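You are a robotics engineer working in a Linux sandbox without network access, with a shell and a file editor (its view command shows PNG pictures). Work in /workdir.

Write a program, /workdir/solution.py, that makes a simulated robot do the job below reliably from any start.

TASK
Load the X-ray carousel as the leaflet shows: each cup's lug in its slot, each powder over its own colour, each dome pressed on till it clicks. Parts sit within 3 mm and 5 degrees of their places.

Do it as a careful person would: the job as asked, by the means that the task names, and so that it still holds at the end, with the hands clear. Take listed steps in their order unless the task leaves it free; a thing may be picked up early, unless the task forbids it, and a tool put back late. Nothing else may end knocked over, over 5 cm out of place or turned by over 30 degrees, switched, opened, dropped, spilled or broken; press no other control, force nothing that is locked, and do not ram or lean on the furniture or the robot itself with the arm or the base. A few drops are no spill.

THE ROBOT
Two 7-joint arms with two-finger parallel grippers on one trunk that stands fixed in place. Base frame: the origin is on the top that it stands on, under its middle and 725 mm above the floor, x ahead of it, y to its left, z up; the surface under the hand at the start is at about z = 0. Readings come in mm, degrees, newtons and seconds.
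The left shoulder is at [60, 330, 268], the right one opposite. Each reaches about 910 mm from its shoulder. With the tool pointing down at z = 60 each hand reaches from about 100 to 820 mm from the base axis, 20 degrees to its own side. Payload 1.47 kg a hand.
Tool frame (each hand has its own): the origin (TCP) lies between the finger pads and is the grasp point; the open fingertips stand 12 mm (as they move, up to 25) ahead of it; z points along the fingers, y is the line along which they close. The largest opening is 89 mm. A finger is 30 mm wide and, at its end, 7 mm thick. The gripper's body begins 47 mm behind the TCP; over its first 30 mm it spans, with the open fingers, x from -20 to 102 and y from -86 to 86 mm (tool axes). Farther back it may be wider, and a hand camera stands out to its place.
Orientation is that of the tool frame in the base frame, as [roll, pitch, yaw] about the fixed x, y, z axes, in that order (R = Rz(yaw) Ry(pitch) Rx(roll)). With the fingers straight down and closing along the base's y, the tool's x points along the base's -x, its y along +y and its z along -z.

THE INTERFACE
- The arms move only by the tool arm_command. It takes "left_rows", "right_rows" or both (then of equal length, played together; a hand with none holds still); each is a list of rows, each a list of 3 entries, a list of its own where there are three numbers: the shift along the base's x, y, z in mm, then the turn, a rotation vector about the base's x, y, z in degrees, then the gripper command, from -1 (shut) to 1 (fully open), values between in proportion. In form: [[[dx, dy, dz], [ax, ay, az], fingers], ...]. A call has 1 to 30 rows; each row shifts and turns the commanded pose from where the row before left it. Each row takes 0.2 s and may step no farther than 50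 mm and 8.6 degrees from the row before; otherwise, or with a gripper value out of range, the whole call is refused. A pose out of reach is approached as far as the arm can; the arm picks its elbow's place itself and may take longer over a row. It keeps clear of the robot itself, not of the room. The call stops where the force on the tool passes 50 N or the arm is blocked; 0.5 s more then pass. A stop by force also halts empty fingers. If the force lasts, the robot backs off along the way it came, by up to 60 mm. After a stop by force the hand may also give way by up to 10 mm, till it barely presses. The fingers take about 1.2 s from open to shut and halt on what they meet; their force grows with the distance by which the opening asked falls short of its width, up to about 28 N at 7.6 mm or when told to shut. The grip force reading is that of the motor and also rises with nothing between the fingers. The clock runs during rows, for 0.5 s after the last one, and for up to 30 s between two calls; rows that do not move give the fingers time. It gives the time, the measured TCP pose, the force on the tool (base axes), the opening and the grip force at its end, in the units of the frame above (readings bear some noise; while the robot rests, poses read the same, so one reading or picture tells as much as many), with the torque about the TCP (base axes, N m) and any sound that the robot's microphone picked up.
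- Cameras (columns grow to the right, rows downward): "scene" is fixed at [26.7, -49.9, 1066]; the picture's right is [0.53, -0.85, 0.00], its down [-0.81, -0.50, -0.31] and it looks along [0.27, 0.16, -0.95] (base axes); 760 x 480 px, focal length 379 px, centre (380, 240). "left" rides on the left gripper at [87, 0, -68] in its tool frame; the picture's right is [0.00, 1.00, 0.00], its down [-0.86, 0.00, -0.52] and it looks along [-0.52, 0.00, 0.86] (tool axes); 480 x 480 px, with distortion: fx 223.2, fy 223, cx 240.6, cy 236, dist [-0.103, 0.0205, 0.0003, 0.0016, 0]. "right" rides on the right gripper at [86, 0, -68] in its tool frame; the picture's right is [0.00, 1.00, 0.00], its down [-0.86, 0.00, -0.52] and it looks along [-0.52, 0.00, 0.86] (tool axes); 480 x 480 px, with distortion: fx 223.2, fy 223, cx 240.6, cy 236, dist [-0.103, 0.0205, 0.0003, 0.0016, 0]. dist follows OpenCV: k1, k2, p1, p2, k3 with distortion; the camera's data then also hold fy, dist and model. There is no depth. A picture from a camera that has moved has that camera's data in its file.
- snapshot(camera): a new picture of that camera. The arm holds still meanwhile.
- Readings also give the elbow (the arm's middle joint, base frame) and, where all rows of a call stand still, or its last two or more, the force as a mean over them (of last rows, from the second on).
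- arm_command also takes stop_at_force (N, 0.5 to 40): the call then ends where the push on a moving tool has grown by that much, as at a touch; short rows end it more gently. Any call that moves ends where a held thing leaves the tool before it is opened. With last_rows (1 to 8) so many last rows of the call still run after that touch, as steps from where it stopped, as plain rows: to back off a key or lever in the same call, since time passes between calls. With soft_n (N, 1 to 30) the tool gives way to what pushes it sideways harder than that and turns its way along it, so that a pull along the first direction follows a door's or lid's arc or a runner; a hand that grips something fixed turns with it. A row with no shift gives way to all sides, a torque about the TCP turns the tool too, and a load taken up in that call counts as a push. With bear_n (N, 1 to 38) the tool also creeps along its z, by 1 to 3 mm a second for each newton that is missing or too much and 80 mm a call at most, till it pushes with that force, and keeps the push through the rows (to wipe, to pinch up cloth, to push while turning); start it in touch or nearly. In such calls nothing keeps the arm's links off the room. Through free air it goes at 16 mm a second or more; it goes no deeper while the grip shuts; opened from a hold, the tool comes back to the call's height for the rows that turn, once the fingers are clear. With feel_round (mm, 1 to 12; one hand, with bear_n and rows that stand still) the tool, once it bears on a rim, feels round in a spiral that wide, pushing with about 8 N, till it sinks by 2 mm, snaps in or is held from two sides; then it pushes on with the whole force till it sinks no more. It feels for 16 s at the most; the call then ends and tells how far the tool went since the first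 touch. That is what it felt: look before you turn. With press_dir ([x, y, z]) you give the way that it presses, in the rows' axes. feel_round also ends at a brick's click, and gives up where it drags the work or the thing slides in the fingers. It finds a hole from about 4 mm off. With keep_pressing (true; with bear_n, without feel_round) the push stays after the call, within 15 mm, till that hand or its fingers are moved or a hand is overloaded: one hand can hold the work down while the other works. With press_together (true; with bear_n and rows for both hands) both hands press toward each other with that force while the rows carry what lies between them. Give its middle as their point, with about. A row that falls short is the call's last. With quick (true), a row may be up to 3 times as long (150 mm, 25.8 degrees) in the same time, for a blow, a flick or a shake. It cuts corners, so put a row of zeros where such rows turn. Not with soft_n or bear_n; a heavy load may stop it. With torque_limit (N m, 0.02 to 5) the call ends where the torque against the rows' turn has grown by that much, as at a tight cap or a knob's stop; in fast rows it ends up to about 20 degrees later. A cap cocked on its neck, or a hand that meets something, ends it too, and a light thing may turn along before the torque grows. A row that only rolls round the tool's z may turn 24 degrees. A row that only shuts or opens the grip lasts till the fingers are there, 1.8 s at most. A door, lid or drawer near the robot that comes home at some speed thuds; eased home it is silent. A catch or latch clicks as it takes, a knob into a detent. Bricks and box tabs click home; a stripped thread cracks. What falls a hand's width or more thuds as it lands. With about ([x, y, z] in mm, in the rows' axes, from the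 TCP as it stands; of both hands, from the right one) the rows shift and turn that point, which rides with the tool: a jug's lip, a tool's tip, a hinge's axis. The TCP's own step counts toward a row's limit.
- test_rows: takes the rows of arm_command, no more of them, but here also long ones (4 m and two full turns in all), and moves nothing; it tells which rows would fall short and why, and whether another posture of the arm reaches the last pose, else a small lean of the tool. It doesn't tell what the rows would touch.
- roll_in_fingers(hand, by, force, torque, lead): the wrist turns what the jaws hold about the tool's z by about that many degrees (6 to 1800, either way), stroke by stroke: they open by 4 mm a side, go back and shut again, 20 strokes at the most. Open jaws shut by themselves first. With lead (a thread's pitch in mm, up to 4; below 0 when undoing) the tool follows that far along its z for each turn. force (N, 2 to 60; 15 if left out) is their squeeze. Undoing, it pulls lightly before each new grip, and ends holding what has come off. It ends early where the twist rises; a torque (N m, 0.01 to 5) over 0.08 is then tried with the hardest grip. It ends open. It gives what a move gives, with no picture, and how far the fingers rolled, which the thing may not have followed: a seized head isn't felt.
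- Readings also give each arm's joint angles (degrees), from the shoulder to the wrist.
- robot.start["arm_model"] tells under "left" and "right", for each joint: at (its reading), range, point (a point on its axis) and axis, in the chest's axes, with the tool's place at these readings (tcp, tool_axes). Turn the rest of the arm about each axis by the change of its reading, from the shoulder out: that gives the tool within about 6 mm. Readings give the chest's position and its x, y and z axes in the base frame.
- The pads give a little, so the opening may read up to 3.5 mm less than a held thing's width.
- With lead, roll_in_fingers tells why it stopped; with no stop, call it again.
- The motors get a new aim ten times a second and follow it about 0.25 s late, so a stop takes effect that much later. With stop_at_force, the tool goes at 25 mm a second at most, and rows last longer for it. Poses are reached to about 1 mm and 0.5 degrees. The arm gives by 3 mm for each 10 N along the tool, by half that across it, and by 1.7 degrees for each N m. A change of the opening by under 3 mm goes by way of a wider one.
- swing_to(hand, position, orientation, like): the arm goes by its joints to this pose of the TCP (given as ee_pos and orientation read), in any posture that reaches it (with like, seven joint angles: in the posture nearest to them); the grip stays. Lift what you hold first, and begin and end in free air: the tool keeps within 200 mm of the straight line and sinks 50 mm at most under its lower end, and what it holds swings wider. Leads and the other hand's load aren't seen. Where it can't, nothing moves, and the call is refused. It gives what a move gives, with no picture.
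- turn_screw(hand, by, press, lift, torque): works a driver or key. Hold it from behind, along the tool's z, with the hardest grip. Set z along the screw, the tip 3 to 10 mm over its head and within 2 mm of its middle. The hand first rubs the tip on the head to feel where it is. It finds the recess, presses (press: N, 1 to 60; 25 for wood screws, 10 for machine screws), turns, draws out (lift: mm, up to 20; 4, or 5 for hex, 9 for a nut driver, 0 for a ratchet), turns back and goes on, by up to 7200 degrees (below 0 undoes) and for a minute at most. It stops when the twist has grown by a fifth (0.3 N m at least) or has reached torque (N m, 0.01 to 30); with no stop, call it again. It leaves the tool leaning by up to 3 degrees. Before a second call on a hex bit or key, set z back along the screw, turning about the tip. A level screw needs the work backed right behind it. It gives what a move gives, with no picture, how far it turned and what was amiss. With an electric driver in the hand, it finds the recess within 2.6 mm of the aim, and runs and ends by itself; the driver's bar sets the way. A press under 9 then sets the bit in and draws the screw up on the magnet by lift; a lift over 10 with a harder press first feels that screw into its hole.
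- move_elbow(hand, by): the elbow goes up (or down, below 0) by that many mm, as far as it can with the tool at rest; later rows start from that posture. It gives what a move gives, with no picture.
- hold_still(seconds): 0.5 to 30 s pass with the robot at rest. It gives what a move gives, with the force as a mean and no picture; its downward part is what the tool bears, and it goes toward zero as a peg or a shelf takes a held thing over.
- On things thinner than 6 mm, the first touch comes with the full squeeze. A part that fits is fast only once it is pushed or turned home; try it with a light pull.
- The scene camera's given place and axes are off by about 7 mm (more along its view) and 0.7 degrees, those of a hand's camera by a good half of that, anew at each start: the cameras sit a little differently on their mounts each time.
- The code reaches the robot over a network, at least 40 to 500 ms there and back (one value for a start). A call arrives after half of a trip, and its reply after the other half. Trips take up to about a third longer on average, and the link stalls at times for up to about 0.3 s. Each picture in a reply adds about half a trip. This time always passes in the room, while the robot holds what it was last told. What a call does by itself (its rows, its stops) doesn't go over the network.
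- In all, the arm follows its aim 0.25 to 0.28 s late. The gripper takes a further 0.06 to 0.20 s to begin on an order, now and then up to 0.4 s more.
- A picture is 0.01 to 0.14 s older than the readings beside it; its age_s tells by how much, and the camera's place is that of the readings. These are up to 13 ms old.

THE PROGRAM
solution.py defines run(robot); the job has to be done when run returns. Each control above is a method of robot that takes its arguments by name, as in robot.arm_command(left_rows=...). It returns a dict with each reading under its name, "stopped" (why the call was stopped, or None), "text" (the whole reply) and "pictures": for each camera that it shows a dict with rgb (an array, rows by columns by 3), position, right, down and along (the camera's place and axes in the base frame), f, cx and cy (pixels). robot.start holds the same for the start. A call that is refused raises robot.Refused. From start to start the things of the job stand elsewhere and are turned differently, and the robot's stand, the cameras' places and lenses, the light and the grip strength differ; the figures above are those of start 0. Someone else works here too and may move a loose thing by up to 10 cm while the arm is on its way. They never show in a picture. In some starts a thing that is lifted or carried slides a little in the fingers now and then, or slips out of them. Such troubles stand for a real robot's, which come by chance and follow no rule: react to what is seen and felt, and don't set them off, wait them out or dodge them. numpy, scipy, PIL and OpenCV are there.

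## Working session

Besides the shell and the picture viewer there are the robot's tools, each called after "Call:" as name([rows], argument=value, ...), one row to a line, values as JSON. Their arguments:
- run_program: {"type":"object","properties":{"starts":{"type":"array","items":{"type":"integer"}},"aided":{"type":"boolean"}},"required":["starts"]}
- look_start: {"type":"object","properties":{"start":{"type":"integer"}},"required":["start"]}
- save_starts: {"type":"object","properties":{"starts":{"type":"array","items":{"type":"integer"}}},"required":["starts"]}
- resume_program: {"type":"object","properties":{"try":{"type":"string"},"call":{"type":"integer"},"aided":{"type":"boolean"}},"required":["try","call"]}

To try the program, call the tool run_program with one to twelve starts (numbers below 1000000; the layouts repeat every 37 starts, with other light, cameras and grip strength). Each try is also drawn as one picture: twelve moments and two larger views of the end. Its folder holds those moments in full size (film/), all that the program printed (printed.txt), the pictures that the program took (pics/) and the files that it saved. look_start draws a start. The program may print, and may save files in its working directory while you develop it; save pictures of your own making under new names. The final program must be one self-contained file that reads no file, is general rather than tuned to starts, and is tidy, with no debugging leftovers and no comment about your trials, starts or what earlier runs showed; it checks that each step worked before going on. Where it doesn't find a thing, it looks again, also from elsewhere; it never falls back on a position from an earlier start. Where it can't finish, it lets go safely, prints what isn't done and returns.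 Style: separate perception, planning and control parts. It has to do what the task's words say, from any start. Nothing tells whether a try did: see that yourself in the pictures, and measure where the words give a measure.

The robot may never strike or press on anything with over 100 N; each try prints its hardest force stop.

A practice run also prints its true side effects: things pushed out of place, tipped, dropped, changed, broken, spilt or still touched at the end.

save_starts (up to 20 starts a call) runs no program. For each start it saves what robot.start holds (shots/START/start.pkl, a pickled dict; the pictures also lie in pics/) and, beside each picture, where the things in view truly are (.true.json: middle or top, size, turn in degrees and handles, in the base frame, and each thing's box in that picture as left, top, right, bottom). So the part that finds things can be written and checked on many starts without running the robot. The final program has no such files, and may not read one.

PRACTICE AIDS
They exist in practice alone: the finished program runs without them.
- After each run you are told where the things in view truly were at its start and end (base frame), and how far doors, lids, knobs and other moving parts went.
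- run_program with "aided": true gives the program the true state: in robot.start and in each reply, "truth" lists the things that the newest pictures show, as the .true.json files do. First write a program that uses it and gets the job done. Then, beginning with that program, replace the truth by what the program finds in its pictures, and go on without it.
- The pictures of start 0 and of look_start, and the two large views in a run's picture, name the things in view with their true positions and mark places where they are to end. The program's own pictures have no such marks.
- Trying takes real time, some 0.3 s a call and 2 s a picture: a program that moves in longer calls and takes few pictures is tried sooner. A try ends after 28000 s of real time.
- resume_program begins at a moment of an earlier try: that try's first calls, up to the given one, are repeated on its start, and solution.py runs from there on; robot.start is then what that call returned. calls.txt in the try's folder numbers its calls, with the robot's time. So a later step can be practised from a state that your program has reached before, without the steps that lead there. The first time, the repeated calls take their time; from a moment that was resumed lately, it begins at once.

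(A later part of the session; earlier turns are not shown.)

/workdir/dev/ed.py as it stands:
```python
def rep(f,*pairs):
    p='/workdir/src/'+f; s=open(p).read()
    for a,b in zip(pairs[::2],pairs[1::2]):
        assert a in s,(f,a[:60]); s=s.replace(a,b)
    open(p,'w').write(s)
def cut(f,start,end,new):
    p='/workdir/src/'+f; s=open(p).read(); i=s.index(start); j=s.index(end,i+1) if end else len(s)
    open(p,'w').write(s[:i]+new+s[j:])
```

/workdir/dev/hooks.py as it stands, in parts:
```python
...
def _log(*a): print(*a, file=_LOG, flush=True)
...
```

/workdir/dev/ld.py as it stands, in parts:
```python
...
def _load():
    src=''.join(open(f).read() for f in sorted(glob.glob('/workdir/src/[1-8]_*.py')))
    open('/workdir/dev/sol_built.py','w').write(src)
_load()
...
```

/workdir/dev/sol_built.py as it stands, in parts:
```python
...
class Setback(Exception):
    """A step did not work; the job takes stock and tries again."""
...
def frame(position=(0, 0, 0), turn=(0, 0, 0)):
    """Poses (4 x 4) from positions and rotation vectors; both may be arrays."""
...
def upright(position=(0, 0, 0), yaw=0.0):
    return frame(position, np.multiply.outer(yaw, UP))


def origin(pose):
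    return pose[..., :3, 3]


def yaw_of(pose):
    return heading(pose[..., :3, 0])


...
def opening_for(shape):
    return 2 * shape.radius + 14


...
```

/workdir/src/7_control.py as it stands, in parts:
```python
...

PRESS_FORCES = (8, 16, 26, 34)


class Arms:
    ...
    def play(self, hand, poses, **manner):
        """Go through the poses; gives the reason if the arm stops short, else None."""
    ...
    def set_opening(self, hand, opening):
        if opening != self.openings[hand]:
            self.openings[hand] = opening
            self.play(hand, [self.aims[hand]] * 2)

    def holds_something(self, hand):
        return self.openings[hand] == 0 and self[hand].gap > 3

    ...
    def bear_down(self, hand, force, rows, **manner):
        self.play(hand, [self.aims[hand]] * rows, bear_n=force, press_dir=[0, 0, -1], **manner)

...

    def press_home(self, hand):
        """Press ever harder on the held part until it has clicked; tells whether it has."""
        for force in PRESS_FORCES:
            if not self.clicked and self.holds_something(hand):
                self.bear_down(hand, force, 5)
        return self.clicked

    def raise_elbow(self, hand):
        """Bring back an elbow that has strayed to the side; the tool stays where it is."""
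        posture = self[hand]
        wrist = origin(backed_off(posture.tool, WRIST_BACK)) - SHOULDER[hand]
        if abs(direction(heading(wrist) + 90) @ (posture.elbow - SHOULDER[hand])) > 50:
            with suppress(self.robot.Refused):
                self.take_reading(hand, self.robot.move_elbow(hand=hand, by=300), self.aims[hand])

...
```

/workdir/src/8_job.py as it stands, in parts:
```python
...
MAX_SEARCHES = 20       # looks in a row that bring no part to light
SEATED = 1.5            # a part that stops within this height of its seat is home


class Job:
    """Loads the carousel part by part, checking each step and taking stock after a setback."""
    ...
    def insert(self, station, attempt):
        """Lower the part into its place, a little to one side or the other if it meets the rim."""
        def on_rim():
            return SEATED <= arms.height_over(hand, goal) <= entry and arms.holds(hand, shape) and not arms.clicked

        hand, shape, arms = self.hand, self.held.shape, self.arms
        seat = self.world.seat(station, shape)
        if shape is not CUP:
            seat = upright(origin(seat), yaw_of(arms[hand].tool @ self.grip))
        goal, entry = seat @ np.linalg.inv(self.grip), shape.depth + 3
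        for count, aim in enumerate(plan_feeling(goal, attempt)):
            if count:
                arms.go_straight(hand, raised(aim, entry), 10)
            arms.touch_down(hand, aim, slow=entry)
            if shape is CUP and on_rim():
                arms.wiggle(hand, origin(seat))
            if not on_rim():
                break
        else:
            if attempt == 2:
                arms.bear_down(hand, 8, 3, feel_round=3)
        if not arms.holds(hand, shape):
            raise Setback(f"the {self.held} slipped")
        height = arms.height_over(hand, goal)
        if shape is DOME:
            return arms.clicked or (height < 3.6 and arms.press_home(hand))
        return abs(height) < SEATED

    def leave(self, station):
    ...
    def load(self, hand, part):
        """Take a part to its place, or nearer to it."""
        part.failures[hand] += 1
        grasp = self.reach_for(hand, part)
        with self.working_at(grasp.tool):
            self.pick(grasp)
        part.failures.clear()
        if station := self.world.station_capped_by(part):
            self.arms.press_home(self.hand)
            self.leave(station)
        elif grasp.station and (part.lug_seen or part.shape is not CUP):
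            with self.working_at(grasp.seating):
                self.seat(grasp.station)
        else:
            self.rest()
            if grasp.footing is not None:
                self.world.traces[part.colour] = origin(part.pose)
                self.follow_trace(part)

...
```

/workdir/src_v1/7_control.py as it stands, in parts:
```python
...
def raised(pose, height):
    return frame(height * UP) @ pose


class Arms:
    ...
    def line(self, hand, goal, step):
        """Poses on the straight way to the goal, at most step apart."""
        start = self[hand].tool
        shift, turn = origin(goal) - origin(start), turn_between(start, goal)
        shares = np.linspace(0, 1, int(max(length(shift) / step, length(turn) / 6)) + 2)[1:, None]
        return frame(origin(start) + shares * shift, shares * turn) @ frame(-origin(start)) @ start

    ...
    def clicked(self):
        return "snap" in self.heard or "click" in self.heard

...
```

View /workdir/m.png

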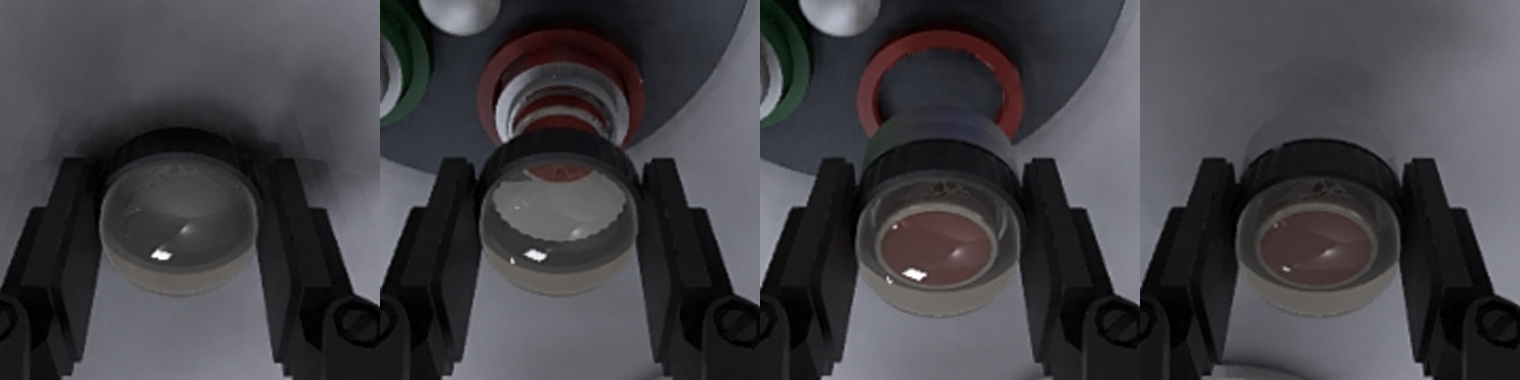

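```bash
cd /workdir/dev; cat > x.py <<'E'
import sys; sys.path.insert(0,'/workdir/dev')
from ed import *
cut('7_control.py','    def press_home','    def raise_elbow','''    def press_home(self, hand, grip):
        """Press ever harder on the held dome, but not with the fingertips on its cup; tells whether it has clicked."""
        for force in PRESS_FORCES:
            too_deep = origin(self[hand].tool @ grip)[2] < DOME.seat - SEATED
            if self.holds_something(hand) and not self.clicked and not too_deep:
                self.bear_down(hand, force, 5)
        return self.clicked

''')
rep('7_control.py','PRESS_FORCES = (8, 16, 26, 34)\n','PRESS_FORCES = (8, 16, 26)\nSEATED = 1.5            # a part that stops within this height of its seat is home\n')
rep('8_job.py','SEATED = 1.5            # a part that stops within this height of its seat is home\n','',
'''        if shape is DOME:
            return arms.clicked or (height < 3.6 and arms.press_home(hand))
        return abs(height) < SEATED
''','''        if shape is DOME and height < 3.6 and not arms.press_home(hand, self.grip):
            arms.set_opening(hand, opening_for(DOME) - 4)       # lifting it now might take the cup along
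            raise Setback("the dome does not click")
        return arms.clicked if shape is DOME else abs(height) < SEATED
''','self.arms.press_home(self.hand)','self.arms.press_home(self.hand, self.grip)')
E
python3 x.py; cat > noclick.py <<'E'
_ins0 = Job.insert; _NC = []
def _ins(self, station, attempt):
    if self.held.shape is DOME and station not in _NC:
        _NC.append(station); k = len(_NC); arms, hand = self.arms, self.hand
        seat = upright(origin(self.world.seat(station, DOME)), yaw_of(arms[hand].tool @ self.grip))
        goal = frame([[0, 0, 3.5], [1.5, 0, 5], [0, -2, 6.5], [-1, 1, 7]][k - 1]) @ seat @ np.linalg.inv(self.grip)
        arms.play(hand, [*line(arms.aims[hand], raised(goal, 5), 5), *line(raised(goal, 5), goal, 1)], stop_at_force=2)
        _log('INJECT noclick', k); arms.set_opening(hand, opening_for(DOME) - 4)
        raise Setback('injected')
    return _ins0(self, station, attempt)
Job.insert = _ins
E
./mk.sh dev/noclick.py
```

```text
2260 solution.py
long lines: []
```

Call:
run_program(starts=[361,322,358], aided=true)

```text
start 361: the program ran to its end; ended at 827 s after 535 calls; force stops 0; side effects: none; picture: runs/035_start361/film.png
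truly, at the start (base frame, mm): sample carousel middle [258.0, -57.0, 19.0], turned -164.0 degrees; sample cup middle [201.0, 195.0, 11.0], turned 36.0 degrees; blue powder sample middle [403.0, -268.0, 7.0], turned -39.0 degrees; sample cup middle [467.0, 43.0, 11.0], turned 169.0 degrees; red powder sample middle [301.0, -240.0, 7.0], turned -169.0 degrees; sample cup middle [232.0, 436.0, 11.0], turned 93.0 degrees; green powder sample middle [400.0, -371.0, 7.0], turned -120.0 degrees; sample cup middle [419.0, 388.0, 11.0], turned 161.0 degrees; yellow powder sample middle [270.0, 103.0, 7.0], turned 0.0 degrees; sample dome middle [314.0, 476.0, 12.0], turned 14.0 degrees; sample dome middle [422.0, 118.0, 12.0], turned 36.0 degrees; sample dome middle [465.0, -170.0, 12.0], turned 7.0 degrees; sample dome middle [276.0, -390.0, 12.0], turned 30.0 degrees; leaflet middle [635.0, 4.0, 133.0], turned -94.0 degrees
truly, at the end (base frame, mm): sample carousel middle [165.0, -82.0, 19.0], turned -157.0 degrees; sample cup middle [218.0, -104.0, 23.0], turned -21.0 degrees; blue powder sample middle [214.0, -103.0, 36.0], turned -42.0 degrees; sample cup middle [113.0, -61.0, 23.0], turned 159.0 degrees; red powder sample middle [146.0, -131.0, 36.0], turned -141.0 degrees; sample cup middle [144.0, -134.0, 23.0], turned -112.0 degrees; green powder sample middle [116.0, -62.0, 36.0], turned -173.0 degrees; sample cup middle [187.0, -30.0, 23.0], turned 68.0 degrees; yellow powder sample middle [185.0, -34.0, 36.0], turned -2.0 degrees; sample dome middle [185.0, -33.0, 40.0], turned -12.0 degrees; sample dome middle [145.0, -130.0, 40.0], turned 71.0 degrees; sample dome middle [116.0, -62.0, 40.0], turned 1.0 degrees; sample dome middle [214.0, -103.0, 40.0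], turned 16.0 degrees
Setback: the views of the carousel do not agree.
Setback: stopped in row 5 (right hand): the held thing left the tool.
Setback: injected.
Setback: stopped in row 7 (right hand): the held thing left the tool.
Setback: the dome no longer sits well in the fingers.
Setback: injected.
Setback: injected.
Setback: injected.
The carousel is loaded.

start 322: the program ran to its end; ended at 1110 s after 658 calls; force stops 0; side effects: none; picture: runs/035_start322/film.png
truly, at the start (base frame, mm): sample carousel middle [239.0, -269.0, 19.0], turned 101.0 degrees; sample cup middle [227.0, -77.0, 11.0], turned -74.0 degrees; blue powder sample middle [191.0, -506.0, 7.0], turned 156.0 degrees; sample cup middle [470.0, 96.0, 11.0], turned 87.0 degrees; red powder sample middle [59.0, -712.0, 7.0], turned 68.0 degrees; sample cup middle [101.0, 167.0, 11.0], turned 155.0 degrees; green powder sample middle [346.0, -487.0, 7.0], turned 70.0 degrees; sample cup middle [80.0, -138.0, 11.0], turned -94.0 degrees; yellow powder sample middle [74.0, -582.0, 7.0], turned 147.0 degrees; sample dome middle [156.0, -40.0, 12.0], turned 79.0 degrees; sample dome middle [298.0, -76.0, 12.0], turned -8.0 degrees; sample dome middle [255.0, -565.0, 12.0], turned -157.0 degrees; sample dome middle [275.0, -444.0, 12.0], turned -10.0 degrees; leaflet middle [485.0, -295.0, 133.0], turned -89.0 degrees; box of nitrile gloves middle [600.0, 180.0, 33.0], turned -86.0 degrees
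truly, at the end (base frame, mm): sample carousel middle [239.0, -269.0, 19.0], turned 101.0 degrees; sample cup middle [285.0, -301.0, 23.0], turned -34.0 degrees; blue powder sample middle [209.0, -312.0, 36.0], turned 171.0 degrees; sample cup middle [271.0, -222.0, 23.0], turned 56.0 degrees; red powder sample middle [195.0, -239.0, 36.0], turned 88.0 degrees; sample cup middle [192.0, -238.0, 23.0], turned 146.0 degrees; green powder sample middle [269.0, -225.0, 36.0], turned 105.0 degrees; sample cup middle [207.0, -315.0, 23.0], turned -123.0 degrees; yellow powder sample middle [282.0, -299.0, 36.0], turned 172.0 degrees; sample dome middle [269.0, -225.0, 40.0], turned 75.0 degrees; sample dome middle [195.0, -240.0, 40.0], turned -48.0 degrees; sample dome middle [209.0, -312.0, 40.0], turned -162.0 degrees; sample dome middle [282.0, -299.0, 40.0], turned -5.0 degrees; box of nitrile gloves middle [600.0, 180.0, 33.0], turned -86.0 degrees
Setback: injected.
Setback: injected.
Setback: the left hand has no free way.
Setback: injected.
Setback: a dome is not where it was seen.
Setback: injected.
The carousel is loaded.

start 358: the program ran to its end; ended at 922 s after 601 calls; force stops 0; side effects: none; picture: runs/035_start358/film.png
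truly, at the start (base frame, mm): sample carousel middle [315.0, 200.0, 19.0], turned -90.0 degrees; sample cup middle [336.0, 619.0, 11.0], turned 104.0 degrees; blue powder sample middle [442.0, 278.0, 7.0], turned -82.0 degrees; sample cup middle [346.0, 372.0, 11.0], turned -47.0 degrees; red powder sample middle [463.0, 165.0, 7.0], turned -123.0 degrees; sample cup middle [462.0, 621.0, 11.0], turned -61.0 degrees; green powder sample middle [400.0, 71.0, 7.0], turned 65.0 degrees; sample cup middle [93.0, 485.0, 11.0], turned -172.0 degrees; yellow powder sample middle [277.0, 73.0, 7.0], turned -170.0 degrees; sample dome middle [455.0, 451.0, 12.0], turned -96.0 degrees; sample dome middle [153.0, 412.0, 12.0], turned 82.0 degrees; sample dome middle [168.0, 20.0, 12.0], turned 126.0 degrees; sample dome middle [136.0, 240.0, 12.0], turned -49.0 degrees; leaflet middle [626.0, 126.0, 133.0], turned -97.0 degrees
truly, at the end (base frame, mm): sample carousel middle [295.0, 248.0, 19.0], turned -102.0 degrees; sample cup middle [247.0, 217.0, 23.0], turned -147.0 degrees; blue powder sample middle [340.0, 276.0, 36.0], turned -78.0 degrees; sample cup middle [326.0, 200.0, 23.0], turned -56.0 degrees; red powder sample middle [332.0, 200.0, 41.0], turned -137.0 degrees; sample cup middle [343.0, 279.0, 23.0], turned 34.0 degrees; green powder sample middle [250.0, 220.0, 36.0], turned 68.0 degrees; sample cup middle [301.0, 216.0, 40.0], turned 26.0 degrees; yellow powder sample middle [290.0, 218.0, 48.0], turned 99.0 degrees; sample dome middle [340.0, 277.0, 40.0], turned -92.0 degrees; sample dome middle [288.0, 219.0, 52.0], turned 7.0 degrees; sample dome middle [250.0, 220.0, 40.0], turned 126.0 degrees; sample dome middle [282.0, 223.0, 66.0], turned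 -151.0 degrees
Setback: the views of the carousel do not agree.
Setback: injected.
Setback: injected.
Setback: injected.
Setback: a dome is not where it was seen.
Setback: the left hand did not get hold of the dome.
Setback: the left hand did not get hold of the dome.
Setback: stopped in row 8 (left hand): the force on the tool changed by as much as was asked.
Setback: stopped in row 3 (left hand): the force on the tool changed by as much as was asked.
Setback: stopped in row 3 (left hand): the held thing left the tool.
Setback: stopped in row 3 (left hand): the force on the tool changed by as much as was asked.
Setback: stopped in row 3 (left hand): the held thing left the tool.
Setback: a dome is not where it was seen.
Setback: a dome is not where it was seen.
Setback: a dome is not where it was seen.
Setback: a dome is not where it was seen.
Setback: a dome is not where it was seen.
Setback: a dome is not where it was seen.
Setback: a dome is not where it was seen.
Setback: a dome is not where it was seen.
Setback: a dome is not where it was seen.
Setback: a dome is not where it was seen.
Setback: a dome is not where it was seen.
Setback: the dome no longer sits well in the fingers.
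Setback: injected.
Setback: a dome is not where it was seen.
Setback: the left hand has no free way.
Stopping: not every dome could be put in its place.
Not done: the dome at red.
```

```bash
cd /workdir; for s in 361 322 358; do echo == $s; awk '/INJECT/{p=1} p' runs/035_start$s/log.txt | grep -E "INJECT|SETBACK|LYING|HEARD|bear_n|^rest" | sed 's/J \[[^]]*\]//' | cut -c1-190; done
```

```text
== 361
INJECT noclick 1
SETBACK in seat injected
LYING 3 dome [ 213.3 -102.    29. ] yaw 0.0 tilt 2.0 score 0.35 | TRUE blue powder sample err [ 0.3 -0.   0. ] yaw -41.0 tilt 0
SETBACK in travel stopped in row 7 (right hand): the held thing left the tool
LYING 3 dome [ 213.3 -102.7   28.8] yaw -0.1 tilt 5.1 score 0.39 | TRUE blue powder sample err [ 0.3 -0.7 -0.2] yaw -41.0 tilt 0
   #326 t512.3 arm_c r n16 {'stop_at_force': 3} [ 215.3 -102.1   70.3] [179.9   0.2  -1.9] F [-0.9 -1.1  0.7] gap 43.9  STOP stopped in row 6 (right hand): the force on the tool changed by a
SETBACK in seat the dome no longer sits well in the fingers
rest left
INJECT noclick 2
SETBACK in seat injected
LYING 3 dome [185.5 -32.8  28.9] yaw -0.1 tilt 3.2 score 0.51 | TRUE sample dome err [ 0.5  0.2 -0.1] yaw -12.0 tilt 0
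   #392 t607.7 arm_c l n5 {'bear_n': 8} [186.  -34.4  53.1] [-176.8   -0.2   19.8] F [-1.2  2.5  8.3] gap 44.1   HEARD snap HELD d[-0.3 -1.   0.4] yaw -12 tilt 0
INJECT noclick 3
SETBACK in seat injected
LYING 3 dome [115.9 -60.8  29.1] yaw 0.0 tilt 4.5 score 0.49 | TRUE sample dome err [-0.1  0.2  0.1] yaw 1.0 tilt 0
   #428 t663.7 arm_c l n5 {'bear_n': 8} [117.7 -63.1  55.1] [ 177.1   -9.6 -169.9] F [-0.1  2.8  8.9] gap 43.8   HEARD snap HELD d[1.1 0.6 0.7] yaw 1 tilt 0
LYING 3 dome [ 212.8 -101.1   44.3] yaw 0.0 tilt 6.7 score 0.31 | TRUE sample dome err [-2.2  0.9 -0.7] yaw 45.0 tilt 0
rest right
INJECT noclick 4
SETBACK in seat injected
LYING 3 dome [ 145.3 -131.    29.4] yaw 0.1 tilt 4.5 score 0.45 | TRUE sample dome err [-0.7  0.   0.4] yaw 71.0 tilt 0
   #525 t813.0 arm_c r n5 {'bear_n': 8} [ 145.4 -129.7   56.3] [-178.5  -16.4 -170.1] F [-1.1 -1.9  6.7] gap 43.6   HEARD snap HELD d[-0.3  0.   0.5] yaw 71 tilt 0
== 322
INJECT noclick 1
SETBACK in seat injected
LYING 3 dome [ 267.6 -224.2   29.3] yaw 0.3 tilt 7.1 score 0.34 | TRUE sample dome err [-1.4  0.8  0.3] yaw 75.0 tilt 0
INJECT noclick 2
SETBACK in seat injected
LYING 3 dome [ 282.4 -298.4   28.7] yaw 0.2 tilt 5.4 score 0.40 | TRUE yellow powder sample err [-0.6 -0.4 -0.3] yaw 172.0 tilt 0
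   #327 t542.4 arm_c r n16 {'stop_at_force': 3} [ 269.1 -224.7   70.4] [180.   0.  96.] F [ 0.3 -0.1 -0.5] gap 43.8  STOP stopped in row 6 (right hand): the force on the tool changed by as m
   #346 t569.2 arm_c r n16 {'stop_at_force': 3} [ 283.  -298.8   70.4] [-179.9   -0.2    5.7] F [-0.8  0.1  1.3] gap 44.2  STOP stopped in row 6 (right hand): the force on the tool changed b
SETBACK in travel the left hand has no free way
LYING 3 dome [ 268.5 -226.    44.8] yaw 0.0 tilt 1.0 score 0.43 | TRUE sample dome err [-0.5 -1.   0.8] yaw -63.0 tilt 1
rest left
INJECT noclick 3
SETBACK in seat injected
LYING 3 dome [ 282.9 -299.2   44.1] yaw 0.2 tilt 5.0 score 0.35 | TRUE sample dome err [-0.1 -0.2 -0.9] yaw -171.0 tilt 0
LYING 3 dome [ 194.5 -239.6   29.2] yaw -0.4 tilt 8.1 score 0.30 | TRUE sample dome err [-0.5 -0.6  0.2] yaw -63.0 tilt 0
rest left
   #515 t851.2 arm_c r n16 {'stop_at_force': 3} [ 193.6 -240.8   55.2] [-179.9   11.9   36. ] F [-0.4 -0.2  1.2] gap 43.6  STOP stopped in row 15 (right hand): the force on the tool changed 
SETBACK in reach_for a dome is not where it was seen
LYING 3 dome [ 282.1 -298.6   44.7] yaw 0.1 tilt 5.4 score 0.24 | TRUE sample dome err [-0.9  0.4 -0.3] yaw -171.0 tilt 0
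LYING 3 dome [ 283.5 -299.2   43.1] yaw 0.1 tilt 1.4 score 0.32 | TRUE sample dome err [ 0.5 -0.2 -1.9] yaw -171.0 tilt 0
rest right
INJECT noclick 4
SETBACK in seat injected
LYING 3 dome [ 209.2 -313.    29.1] yaw -0.0 tilt 5.0 score 0.46 | TRUE sample dome err [ 0.2 -0.   0.1] yaw -163.0 tilt 0
   #652 t1100.9 arm_c r n5 {'bear_n': 8} [ 210.7 -311.2   56.6] [175.3  14.1 -31.1] F [-2.8  0.9  6.6] gap 44.1   HEARD snap HELD d[-1.5  0.2  0.9] yaw -162 tilt 0
== 358
INJECT noclick 1
SETBACK in seat injected
LYING 3 dome [339.4 277.1  28.8] yaw -0.0 tilt 1.4 score 0.42 | TRUE blue powder sample err [ 0.4  0.1 -0.2] yaw -80.0 tilt 0
   #214 t339.9 arm_c l n5 {'bear_n': 8} [339.5 276.4  53.6] [ 179.8   -1.5 -140. ] F [-1.8  1.2  7. ] gap 44.0   HEARD snap HELD d[0.1 0.  0.1] yaw -92 tilt 0
INJECT noclick 2
SETBACK in seat injected
LYING 3 dome [250.8 220.1  29.1] yaw 0.3 tilt 5.8 score 0.35 | TRUE sample dome err [-0.2  1.1  0.1] yaw 126.0 tilt 0
INJECT noclick 3
SETBACK in seat injected
LYING 3 dome [249.8 219.2  27.7] yaw -0.1 tilt 5.1 score 0.51 | TRUE green powder sample err [-1.2 -0.8 -1.3] yaw 67.0 tilt 0
   #283 t445.9 arm_c l n5 {'bear_n': 8} [253.3 220.1  53.8] [ 177.5    1.5 -140.5] F [-3.1  1.3  6.3] gap 44.0   HEARD snap HELD d[ 0.4  0.  -1.2] yaw 126 tilt 0
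   #301 t468.5 arm_c l n16 {'stop_at_force': 3} [266.2 291.4  74.7] [-179.9   23.8  -57. ] F [-0.6  0.8 -0.2] gap 43.3  STOP stopped in row 6 (left hand): the force on the tool changed by as
SETBACK in reach_for a dome is not where it was seen
LYING 3 dome [265.5 293.3  44. ] yaw 0.0 tilt 2.2 score 0.39 | TRUE sample dome err [ 0.5 -0.7  1. ] yaw -46.0 tilt 3
rest left
SETBACK in pick the left hand did not get hold of the dome
SETBACK in pick the left hand did not get hold of the dome
SETBACK in pick stopped in row 8 (left hand): the force on the tool changed by as much as was asked
SETBACK in pick stopped in row 3 (left hand): the force on the tool changed by as much as was asked
SETBACK in recover stopped in row 3 (left hand): the held thing left the tool
SETBACK in pick stopped in row 3 (left hand): the force on the tool changed by as much as was asked
SETBACK in recover stopped in row 3 (left hand): the held thing left the tool
SETBACK in reach_for a dome is not where it was seen
SETBACK in reach_for a dome is not where it was seen
SETBACK in reach_for a dome is not where it was seen
SETBACK in reach_for a dome is not where it was seen
SETBACK in reach_for a dome is not where it was seen
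SETBACK in reach_for a dome is not where it was seen
SETBACK in reach_for a dome is not where it was seen
SETBACK in reach_for a dome is not where it was seen
SETBACK in reach_for a dome is not where it was seen
SETBACK in reach_for a dome is not where it was seen
SETBACK in reach_for a dome is not where it was seen
SETBACK in seat the dome no longer sits well in the fingers
rest left
INJECT noclick 4
SETBACK in seat injected
LYING 3 dome [252.4 231.5  38.4] yaw -1.5 tilt 28.9 score 0.15 | TRUE sample dome err [ 2.4 11.5 10.4] yaw 126.0 tilt 0
SETBACK in reach_for a dome is not where it was seen
SETBACK in travel the left hand has no free way
```

```bash
cd /workdir; n=$(grep -n "LYING 3 dome \[265.5" runs/035_start358/log.txt | cut -d: -f1); sed -n "$n,$((n+125))p" runs/035_start358/log.txt | grep -vE "calibrate|move_|TEST" | sed 's/J \[[^]]*\]//' | cut -c1-215 | head -90
```

```text
LYING 3 dome [265.5 293.3  44. ] yaw 0.0 tilt 2.2 score 0.39 | TRUE sample dome err [ 0.5 -0.7  1. ] yaw -46.0 tilt 3
reach_for =========== left dome [265.5 293.3  44. ] yaw 0.0 tilt 2.2 real 528 | bp[644,743]e30s2 d[266,293,44]e2s5
   #349 t553.7 arm_c l n4  [263.9 290.6 149.8] [-179.9   -3.8  109.9] F [ 0.3  0.4 -0.3] gap 57.8    
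  reach_for -> RELAY cost 137 [265.5 293.3  44. ] yaw 0.0 tilt 2.2 tool [207.9  -9.8  71.1 119.8  -3.8] | TRUE sample dome err [ 0.5 -0.7  1. ] yaw -46.0 tilt 3
   #351 t556.2 arm_c l n4  [265.8 291.4  99.3] [179.9  -3.7 110.4] F [ 0.4  0.4 -0.5] gap 57.8    
   #352 t558.4 arm_c l n8 {'stop_at_force': 6} [265.2 295.   70.9] [179.9  -3.7 110.4] F [ 0.3  0.6 -0.2] gap 57.8    
   #353 t559.9 arm_c l n2  [265.3 295.   71. ] [179.9  -3.7 110. ] F [-0.5  0.2 -0.2] gap 43.8    
  pick -> [-3.44, 0.0, 26.87] pitch 5.9 spin 109.9
rest left
   #354 t561.1 arm_c l n3  [265.1 293.   89.1] [179.9  -3.7 110. ] F [ 0.4 -0.2 -1.2] gap 43.8    HELD d[-0.   0.5 -0.4] yaw -46 tilt 3
   #356 t563.3 arm_c l n7  [325.3 426.4  91.8] [180.   -6.4 109.8] F [ 0.3  0.6 -1. ] gap 43.8    HELD d[ 0.3 -0.4 -0.8] yaw -46 tilt 1
   #357 snap 82 left
  check_grip -> True [-4.07, -0.0, 32.5] pitch 5.9 spin 109.9| TRUE sample dome err [-0.6  0.  11.1] yaw 104.0 tilt 3
   #358 t565.1 arm_c l n3  [325.6 425.1  97.6] [-180.    -6.3  109.9] F [-0.3  0.4 -0.9] gap 43.8    HELD d[ 0.1  0.  -6.7] yaw -46 tilt 1
   #360 t566.5 arm_c l n3  [325.2 425.2  96.2] [179.9  -5.8 109.9] F [-0.8 -0.4 -1.1] gap 43.8    HELD d[-0.   0.4 -6.1] yaw -46 tilt 2
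   #361 t569.0 arm_c l n23 {'stop_at_force': 3} [323.7 425.4  59.5] [179.9  -5.9 109.9] F [-0.3  0.6 -2. ] gap 43.8  STOP stopped in row 10 (left hand): the force on the tool changed by as much as was asked; the   H
  touch_down -> off [-1.1 -0.3 28.8]
   #362 t570.2 arm_c l n2  [323.8 425.4  59.6] [179.9  -5.9 109.9] F [-0.3  0.2  0.5] gap 53.8    HELD d[ 0.8  0.1 -5.6] yaw -46 tilt 3
   #363 t571.8 arm_c l n5  [324.9 419.6 107.1] [179.9  -5.9 109.9] F [-0.9  1.   0.1] gap 53.8    
reach_for =========== left dome [324.  424.8   0. ] yaw -0.1 tilt 0.0 real 549 | bp[644,743]e30s2 d[324,425]e5s5
   #365 t573.5 arm_c l n4  [324.2 425.9 106.4] [-180.    0.  100.] F [-0.1  0.2 -0.8] gap 58.0    
   #366 snap 83 left
   #368 t576.0 arm_c l n4  [327.8 400.  105.5] [180.   -0.1  90.4] F [ 0.7 -1.  -0.3] gap 58.0    
  reach_for -> red cost 12 [327.6 399.    0. ] yaw 0.0 tilt 0.0 tool [276.4  14.5  25.7  75.5  -0. ] | TRUE sample cup err [  2.4 -24.7   0. ] yaw 124.0 tilt 0
   #369 t577.3 arm_c l n4  [326.9 400.2  54.4] [-179.7    0.2   89.9] F [ 0.   0.2 -0.8] gap 58.0    
   #370 t579.5 arm_c l n8 {'stop_at_force': 6} [328.6 399.2  26.8] [-179.7    0.2   89.9] F [-0.1  0.1 -0.3] gap 58.0    
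   #371 t581.4 arm_c l n2  [328.3 399.1  26.8] [179.9  -0.1  89.9] F [ 0.3 -0.5 -0.5] gap 0.1    
SETBACK in pick the left hand did not get hold of the dome
recover left
   #372 t583.2 arm_c l n2  [328.3 399.1  26.7] [179.9  -0.1  89.9] F [ 0.6 -0.2 -0.1] gap 44.2    
   #373 t585.0 arm_c l n6  [327.6 397.  104.5] [179.9  -0.1  89.9] F [0.5 0.1 0.2] gap 44.2    
   #374 t586.7 arm_c l n2  [327.6 397.  104.5] [179.9  -0.1  89.9] F [-0.9 -0.1  0.1] gap 88.6    
   #375 snap 84 left
reach_for =========== left dome [327.9 427.4   0. ] yaw 0.0 tilt 0.0 real 562 | bp[644,743]e30s2 d[328,427]e1s6
   #377 t589.9 arm_c l n4  [328.6 427.8 105.1] [-179.8    0.    80.2] F [ 0.1 -0.6 -0.5] gap 57.8    
   #378 snap 85 left
   #380 t592.1 arm_c l n3  [322.6 414.5 106.7] [-179.8   -0.1   80.2] F [ 0.7  0.4 -0.9] gap 57.8    
  reach_for -> red cost 12 [322.7 413.    0. ] yaw 0.0 tilt 0.0 tool [275.5  17.5  25.7  62.5  -0. ] | TRUE sample cup err [ -6.  -23.1   0. ] yaw 134.0 tilt 0
   #381 t593.7 arm_c l n5  [321.8 411.2  55.2] [-179.8   -0.1   80.2] F [ 0.2  0.3 -0.4] gap 57.8    
   #382 t595.8 arm_c l n8 {'stop_at_force': 6} [324.  414.   26.5] [-179.8   -0.1   80.2] F [ 0.   0.7 -0.3] gap 57.8    
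   #383 t597.4 arm_c l n2  [323.3 413.4  26.6] [-179.9   -0.1   79.8] F [-0.2  0.1  0.3] gap 0.0  STOP stopped in row 1 (left hand): the held thing left the tool; the commanded pose is now the   
SETBACK in pick the left hand did not get hold of the dome
recover left
   #384 t599.1 arm_c l n2  [323.3 413.4  26.6] [-179.9   -0.1   79.8] F [-0.3 -1.2  0. ] gap 43.1    
   #385 t600.9 arm_c l n6  [323.4 411.  105.8] [-179.9   -0.1   79.8] F [ 0.1  0.1 -0.3] gap 43.1    
   #386 t602.6 arm_c l n2  [323.5 411.  105.7] [-179.9   -0.1   79.8] F [-0.4  0.3 -0.2] gap 88.8    
   #387 snap 86 left
reach_for =========== left dome [328.3 441.6   0. ] yaw 0.0 tilt 0.0 real 575 | bp[644,743]e30s2 d[328,442]e1s6
   #389 t605.5 arm_c l n3  [328.8 441.9 105.8] [-179.9   -0.1   79.8] F [ 0.6  0.3 -0.1] gap 57.8    
   #390 snap 87 left
   #392 t608.5 arm_c l n8  [325.4 430.7 106. ] [-179.8    0.2   40. ] F [ 0.3 -0.3  0. ] gap 57.8    
  reach_for -> red cost 15 [326.  429.7   0. ] yaw 0.0 tilt 0.0 tool [284.   20.5  25.7  19.5  -0. ] | TRUE sample cup err [ -4.9 -19.5   0. ] yaw 135.0 tilt 0
   #394 t611.4 arm_c l n5  [326.1 431.6  57.3] [179.7  -0.1  40. ] F [ 0.4 -0.5 -0.2] gap 57.8    
   #395 t613.5 arm_c l n9 {'stop_at_force': 6} [326.6 429.1  28.5] [179.8  -0.1  40. ] F [-0.5  0.4  2.4] gap 58.2  STOP stopped in row 8 (left hand): the force on the tool changed by as much as was asked; the c  
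SETBACK in pick stopped in row 8 (left hand): the force on the tool changed by as much as was asked
recover left
   #396 t615.3 arm_c l n6  [324.7 430.3 104.2] [179.7  -0.1  39.9] F [0.6 0.2 0.2] gap 57.6    
   #397 t616.9 arm_c l n2  [324.8 430.3 104.1] [179.7  -0.1  39.9] F [ 0.5 -0.3  1. ] gap 89.0    
   #398 snap 88 left
reach_for =========== left dome [319.2 438.8   0. ] yaw 0.0 tilt 0.0 real 588 | bp[644,743]e30s2 d[319,439]e1s6
   #400 t620.3 arm_c l n9  [319.9 438.1 105.8] [180.   -0.1  79.9] F [-0.1 -0.5  0. ] gap 58.0    
   #401 snap 89 left
   #403 t624.2 arm_c l n12  [337.1 431.8 104.9] [-179.8   -0.1    9.9] F [-0.1 -0.2  0.7] gap 58.0    
  reach_for -> red cost 16 [337.2 432.2   0. ] yaw 0.0 tilt 0.0 tool [295.4  20.2  25.7 -10.2  -0. ] | TRUE sample cup err [ -0.6 -14.    0. ] yaw 135.0 tilt 0
   #405 t626.8 arm_c l n4  [338.4 431.9  57.8] [-179.7   -0.1   10. ] F [1.  2.  4.1] gap 59.8    
   #406 t627.9 arm_c l n9 {'stop_at_force': 6} [338.7 431.9  57. ] [-179.7    0.    10. ] F [-0.7  0.7  4.7] gap 61.1  STOP stopped in row 3 (left hand): the force on the tool changed by as much as was asked; the c 
SETBACK in pick stopped in row 3 (left hand): the force on the tool changed by as much as was asked
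recover left
   #407 t629.0 arm_c l n5  [337.3 432.2  75.2] [-179.9   -0.4   10.1] F [1.2 0.5 0.8] gap 57.7  STOP stopped in row 3 (left hand): the held thing left the tool; the commanded pose is now the   
SETBACK in recover stopped in row 3 (left hand): the held thing left the tool
recover left
   #408 t630.4 arm_c l n4  [335.3 430.  104.1] [-179.8    0.    10. ] F [ 0.7 -1.2 -0.2] gap 58.2    
   #409 t631.9 arm_c l n2  [335.4 430.2 104. ] [179.9  -0.2  10. ] F [ 0.4  0.7 -0.3] gap 88.9    
   #410 snap 90 left
reach_for =========== left dome [311.4 423.6   0. ] yaw 0.0 tilt 0.0 real 602 | bp[644,743]e30s2 d[311,424]e1s5
   #412 t635.6 arm_c l n10  [310.3 424.3 104.8] [180.    0.  -39.8] F [-0.8 -0.4  0. ] gap 58.0    
   #414 snap 91 left
   #416 t641.7 arm_c l n18  [326.4 442.5 105.8] [-179.9    0.2   80. ] F [-0.2  0.2 -0.4] gap 58.0    
  reach_for -> red cost 25 [325.9 442.4   0. ] yaw 0.0 tilt 0.0 tool [288.7  22.9  25.7  57.1  -0. ] | TRUE sample cup err [-12.9  18.3   0. ] yaw 134.0 tilt 0
   #417 t643.3 arm_c l n5  [327.3 441.1  56.6] [179.3   0.   80. ] F [2.7 0.1 4.6] gap 60.1    
   #418 t644.4 arm_c l n9 {'stop_at_force': 6} [327.3 442.3  54.9] [179.6   0.1  79.9] F [ 0.7 -1.5  4.8] gap 60.7  STOP stopped in row 3 (left hand): the force on the tool changed by as much as was asked; the c  
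SETBACK in pick stopped in row 3 (left hand): the force on the tool changed by as much as was asked
recover left
   #419 t645.5 arm_c l n5  [327.8 441.9  76.2] [179.8  -0.2  79.9] F [1.1 1.2 1.8] gap 56.9  STOP stopped in row 3 (left hand): the held thing left the tool; the commanded pose is now the   
SETBACK in recover stopped in row 3 (left hand): the held thing left the tool
recover left
   #420 t646.9 arm_c l n4  [325.8 441.5 103.2] [180.   -0.1  79.9] F [ 0.6 -0.3  0.1] gap 57.2    
   #421 t648.4 arm_c l n2  [325.9 441.5 103.2] [180.   -0.1  79.9] F [-0.3  0.2  0. ] gap 88.7    
   #422 snap 92 left
reach_for =========== left dome [309.8 403.5   0. ] yaw 0.0 tilt 0.0 real 616 | bp[644,743]e30s2 d[310,404]e2s5
```

```bash
cd /workdir; grep -h "^LYING" runs/0[123]*/log.txt | grep -v "blue powder \[" | sed 's/LYING 3//; s/yaw [-0-9.]* tilt/t/; s/| TRUE//; s/sample//' | awk '{print}' | sort | cut -c1-110 | python3 -c "
import sys,re
for l in sys.stdin:
    l=re.sub(r'\s+',' ',l); print(l)" | awk 'length>0' | grep dome | head -60
```

```text
 cup [311.2 494.1 18.5] t 36.1 score 0.15 dome err [ 5.2 -7.9 18.5] yaw 64.0 tilt 0 
 dome [ 145.3 -131. 29.4] t 4.5 score 0.45 dome err [-0.7 0. 0.4] yaw 71.0 tilt 0 
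 dome [ 186.4 -280.9 26.3] t 30.3 score 0.11 blue powder err [-21.6 33.1 -2.7] yaw 162.0 tilt 0 
 dome [ 194.5 -239.6 29.2] t 8.1 score 0.30 dome err [-0.5 -0.6 0.2] yaw -63.0 tilt 0 
 dome [ 209.2 -313. 29.1] t 5.0 score 0.46 dome err [ 0.2 -0. 0.1] yaw -163.0 tilt 0 
 dome [ 212.8 -101.1 44.3] t 6.7 score 0.31 dome err [-2.2 0.9 -0.7] yaw 45.0 tilt 0 
 dome [ 213.3 -102. 29. ] t 2.0 score 0.35 blue powder err [ 0.3 -0. 0. ] yaw -41.0 tilt 0 
 dome [ 213.3 -102.7 28.8] t 5.1 score 0.39 blue powder err [ 0.3 -0.7 -0.2] yaw -41.0 tilt 0 
 dome [ 267.6 -224.2 29.3] t 7.1 score 0.34 dome err [-1.4 0.8 0.3] yaw 75.0 tilt 0 
 dome [ 268.5 -226. 44.8] t 1.0 score 0.43 dome err [-0.5 -1. 0.8] yaw -63.0 tilt 1 
 dome [ 282.1 -298.6 44.7] t 5.4 score 0.24 dome err [-0.9 0.4 -0.3] yaw -171.0 tilt 0 
 dome [ 282.4 -298.4 28.7] t 5.4 score 0.40 yellow powder err [-0.6 -0.4 -0.3] yaw 172.0 tilt 0 
 dome [ 282.9 -299.2 44.1] t 5.0 score 0.35 dome err [-0.1 -0.2 -0.9] yaw -171.0 tilt 0 
 dome [ 283.5 -299.2 43.1] t 1.4 score 0.32 dome err [ 0.5 -0.2 -1.9] yaw -171.0 tilt 0 
 dome [ 316.2 -249.4 7.2] t 17.5 score 0.14 cup err [-44.3 -35.4 -4.8] yaw -98.0 tilt 0 
 dome [ 374.8 -110.3 30. ] t 3.6 score 0.50 dome err [-1.2 0.7 1. ] yaw 81.0 tilt 0 
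 dome [ 416.3 -236.2 41.8] t 21.0 score 0.09 dome err [ 1.3 -4.2 13.8] yaw -73.0 tilt 0 
 dome [ 421.1 -231.5 40.1] t 33.2 score 0.09 dome err [ 6.1 0.5 12.1] yaw -73.0 tilt 0 
 dome [ 514.9 -244.7 30.4] t 32.5 score 0.13 blue powder err [-4.1 3.3 1.4] yaw 45.0 tilt 0 
 dome [ 515.2 -244.3 31. ] t 33.4 score 0.12 blue powder err [-3.8 3.7 2. ] yaw 45.0 tilt 0 
 dome [ 515.5 -243.6 31. ] t 34.7 score 0.11 blue powder err [-3.5 4.4 2. ] yaw 45.0 tilt 0 
 dome [ 523.3 -246.2 32. ] t 15.6 score 0.17 blue powder err [4.3 1.8 3. ] yaw 45.0 tilt 0 
 dome [ 523.7 -246.2 32. ] t 15.2 score 0.18 blue powder err [4.7 1.8 3. ] yaw 45.0 tilt 0 
 dome [ 523.7 -246.6 32.6] t 13.4 score 0.18 blue powder err [4.7 2.4 3.6] yaw 45.0 tilt 0 
 dome [ 523.9 -246.2 32. ] t 15.3 score 0.17 blue powder err [4.9 1.8 3. ] yaw 45.0 tilt 0 
 dome [115.9 -60.8 29.1] t 4.5 score 0.49 dome err [-0.1 0.2 0.1] yaw 1.0 tilt 0 
 dome [185.5 -32.8 28.9] t 3.2 score 0.51 dome err [ 0.5 0.2 -0.1] yaw -12.0 tilt 0 
 dome [216. 97.5 33.4] t 11.7 score 0.14 blue powder err [3. 3.5 4.4] yaw 18.0 tilt 0 
 dome [225.8 84.8 46.5] t 19.7 score 0.11 dome err [-36.2 6.8 18.5] yaw 110.0 tilt 0 
 dome [237.2 -75.9 31.2] t 31.8 score 0.11 yellow powder err [4.2 4.1 2.2] yaw 31.0 tilt 0 
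 dome [249.8 219.2 27.7] t 5.1 score 0.51 green powder err [-1.2 -0.8 -1.3] yaw 67.0 tilt 0 
 dome [250.8 220.1 29.1] t 5.8 score 0.35 dome err [-0.2 1.1 0.1] yaw 126.0 tilt 0 
 dome [252.4 231.5 38.4] t 28.9 score 0.15 dome err [ 2.4 11.5 10.4] yaw 126.0 tilt 0 
 dome [256.3 -40.4 33. ] t 8.1 score 0.14 yellow powder err [-5.7 -0.4 4. ] yaw 14.0 tilt 0 
 dome [256.5 -41.2 34. ] t 7.1 score 0.13 yellow powder err [-5.5 -1.2 5. ] yaw 14.0 tilt 0 
 dome [265.5 293.3 44. ] t 2.2 score 0.39 dome err [ 0.5 -0.7 1. ] yaw -46.0 tilt 3 
 dome [269.5 157. 32.8] t 39.8 score 0.15 yellow powder err [ -8.5 -81. 3.8] yaw 41.0 tilt 0 
 dome [271.9 159.9 30.4] t 36.6 score 0.17 yellow powder err [ -6.1 -78.1 1.4] yaw 41.0 tilt 0 
 dome [272. 159.5 30.9] t 37.1 score 0.16 yellow powder err [ -6. -78.5 1.9] yaw 41.0 tilt 0 
 dome [272. 159.8 31.1] t 37.1 score 0.16 yellow powder err [ -6. -78.2 2.1] yaw 41.0 tilt 0 
 dome [272. 160.3 30.3] t 34.2 score 0.17 yellow powder err [ -6. -77.7 1.3] yaw 41.0 tilt 0 
 dome [272.4 159.4 30.6] t 36.6 score 0.17 yellow powder err [ -5.6 -78.6 1.6] yaw 41.0 tilt 0 
 dome [272.4 159.6 29.9] t 33.3 score 0.17 yellow powder err [ -5.6 -78.4 0.9] yaw 41.0 tilt 0 
 dome [272.5 159.8 30.1] t 35.2 score 0.18 yellow powder err [ -5.5 -78.2 1.1] yaw 41.0 tilt 0 
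 dome [272.7 160.8 31. ] t 31.1 score 0.16 yellow powder err [ -5.3 -77.2 2. ] yaw 41.0 tilt 0 
 dome [276.4 162.8 29.6] t 8.9 score 0.40 dome err [-0.6 -0.2 1.6] yaw -130.0 tilt 0 
 dome [277.7 161.7 29.7] t 8.9 score 0.40 dome err [-0.3 -1.3 1.7] yaw -129.0 tilt 0 
 dome [280.7 180.5 31.4] t 30.8 score 0.17 yellow powder err [ 2.7 -57.5 2.4] yaw 41.0 tilt 0 
 dome [281.4 180.1 32.2] t 31.2 score 0.17 yellow powder err [ 3.4 -57.9 3.2] yaw 41.0 tilt 0 
 dome [281.4 180.5 32.9] t 30.6 score 0.16 yellow powder err [ 3.4 -57.5 3.9] yaw 41.0 tilt 0 
 dome [281.5 180.2 31.5] t 32.4 score 0.16 yellow powder err [ 3.5 -57.8 2.5] yaw 41.0 tilt 0 
 dome [281.6 179.9 31.9] t 32.4 score 0.16 yellow powder err [ 3.6 -58.1 2.9] yaw 41.0 tilt 0 
 dome [281.7 180.5 32.1] t 30.6 score 0.16 yellow powder err [ 3.7 -57.5 3.1] yaw 41.0 tilt 0 
 dome [320. 139.3 21.8] t 27.2 score 0.12 red powder err [-33. -22.7 -7.2] yaw -43.0 tilt 0 
 dome [328.1 179.5 41.9] t 25.2 score 0.08 dome err [ 1.1 3.5 13.9] yaw 15.0 tilt 0 
 dome [328.4 179.5 41.2] t 23.1 score 0.08 dome err [ 1.4 3.5 13.2] yaw 15.0 tilt 0 
 dome [328.4 180.3 41.5] t 22.2 score 0.08 dome err [ 1.4 4.3 13.5] yaw 15.0 tilt 0 
 dome [330.9 186.6 41.5] t 31.3 score 0.08 dome err [ 3.9 10.6 13.5] yaw 15.0 tilt 0 
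 dome [332.3 174.5 40.6] t 26.2 score 0.07 dome err [ 5.3 -1.5 12.6] yaw 15.0 tilt 0 
 dome [339.4 277.1 28.8] t 1.4 score 0.42 blue powder err [ 0.4 0.1 -0.2] yaw -80.0 tilt 0 
```

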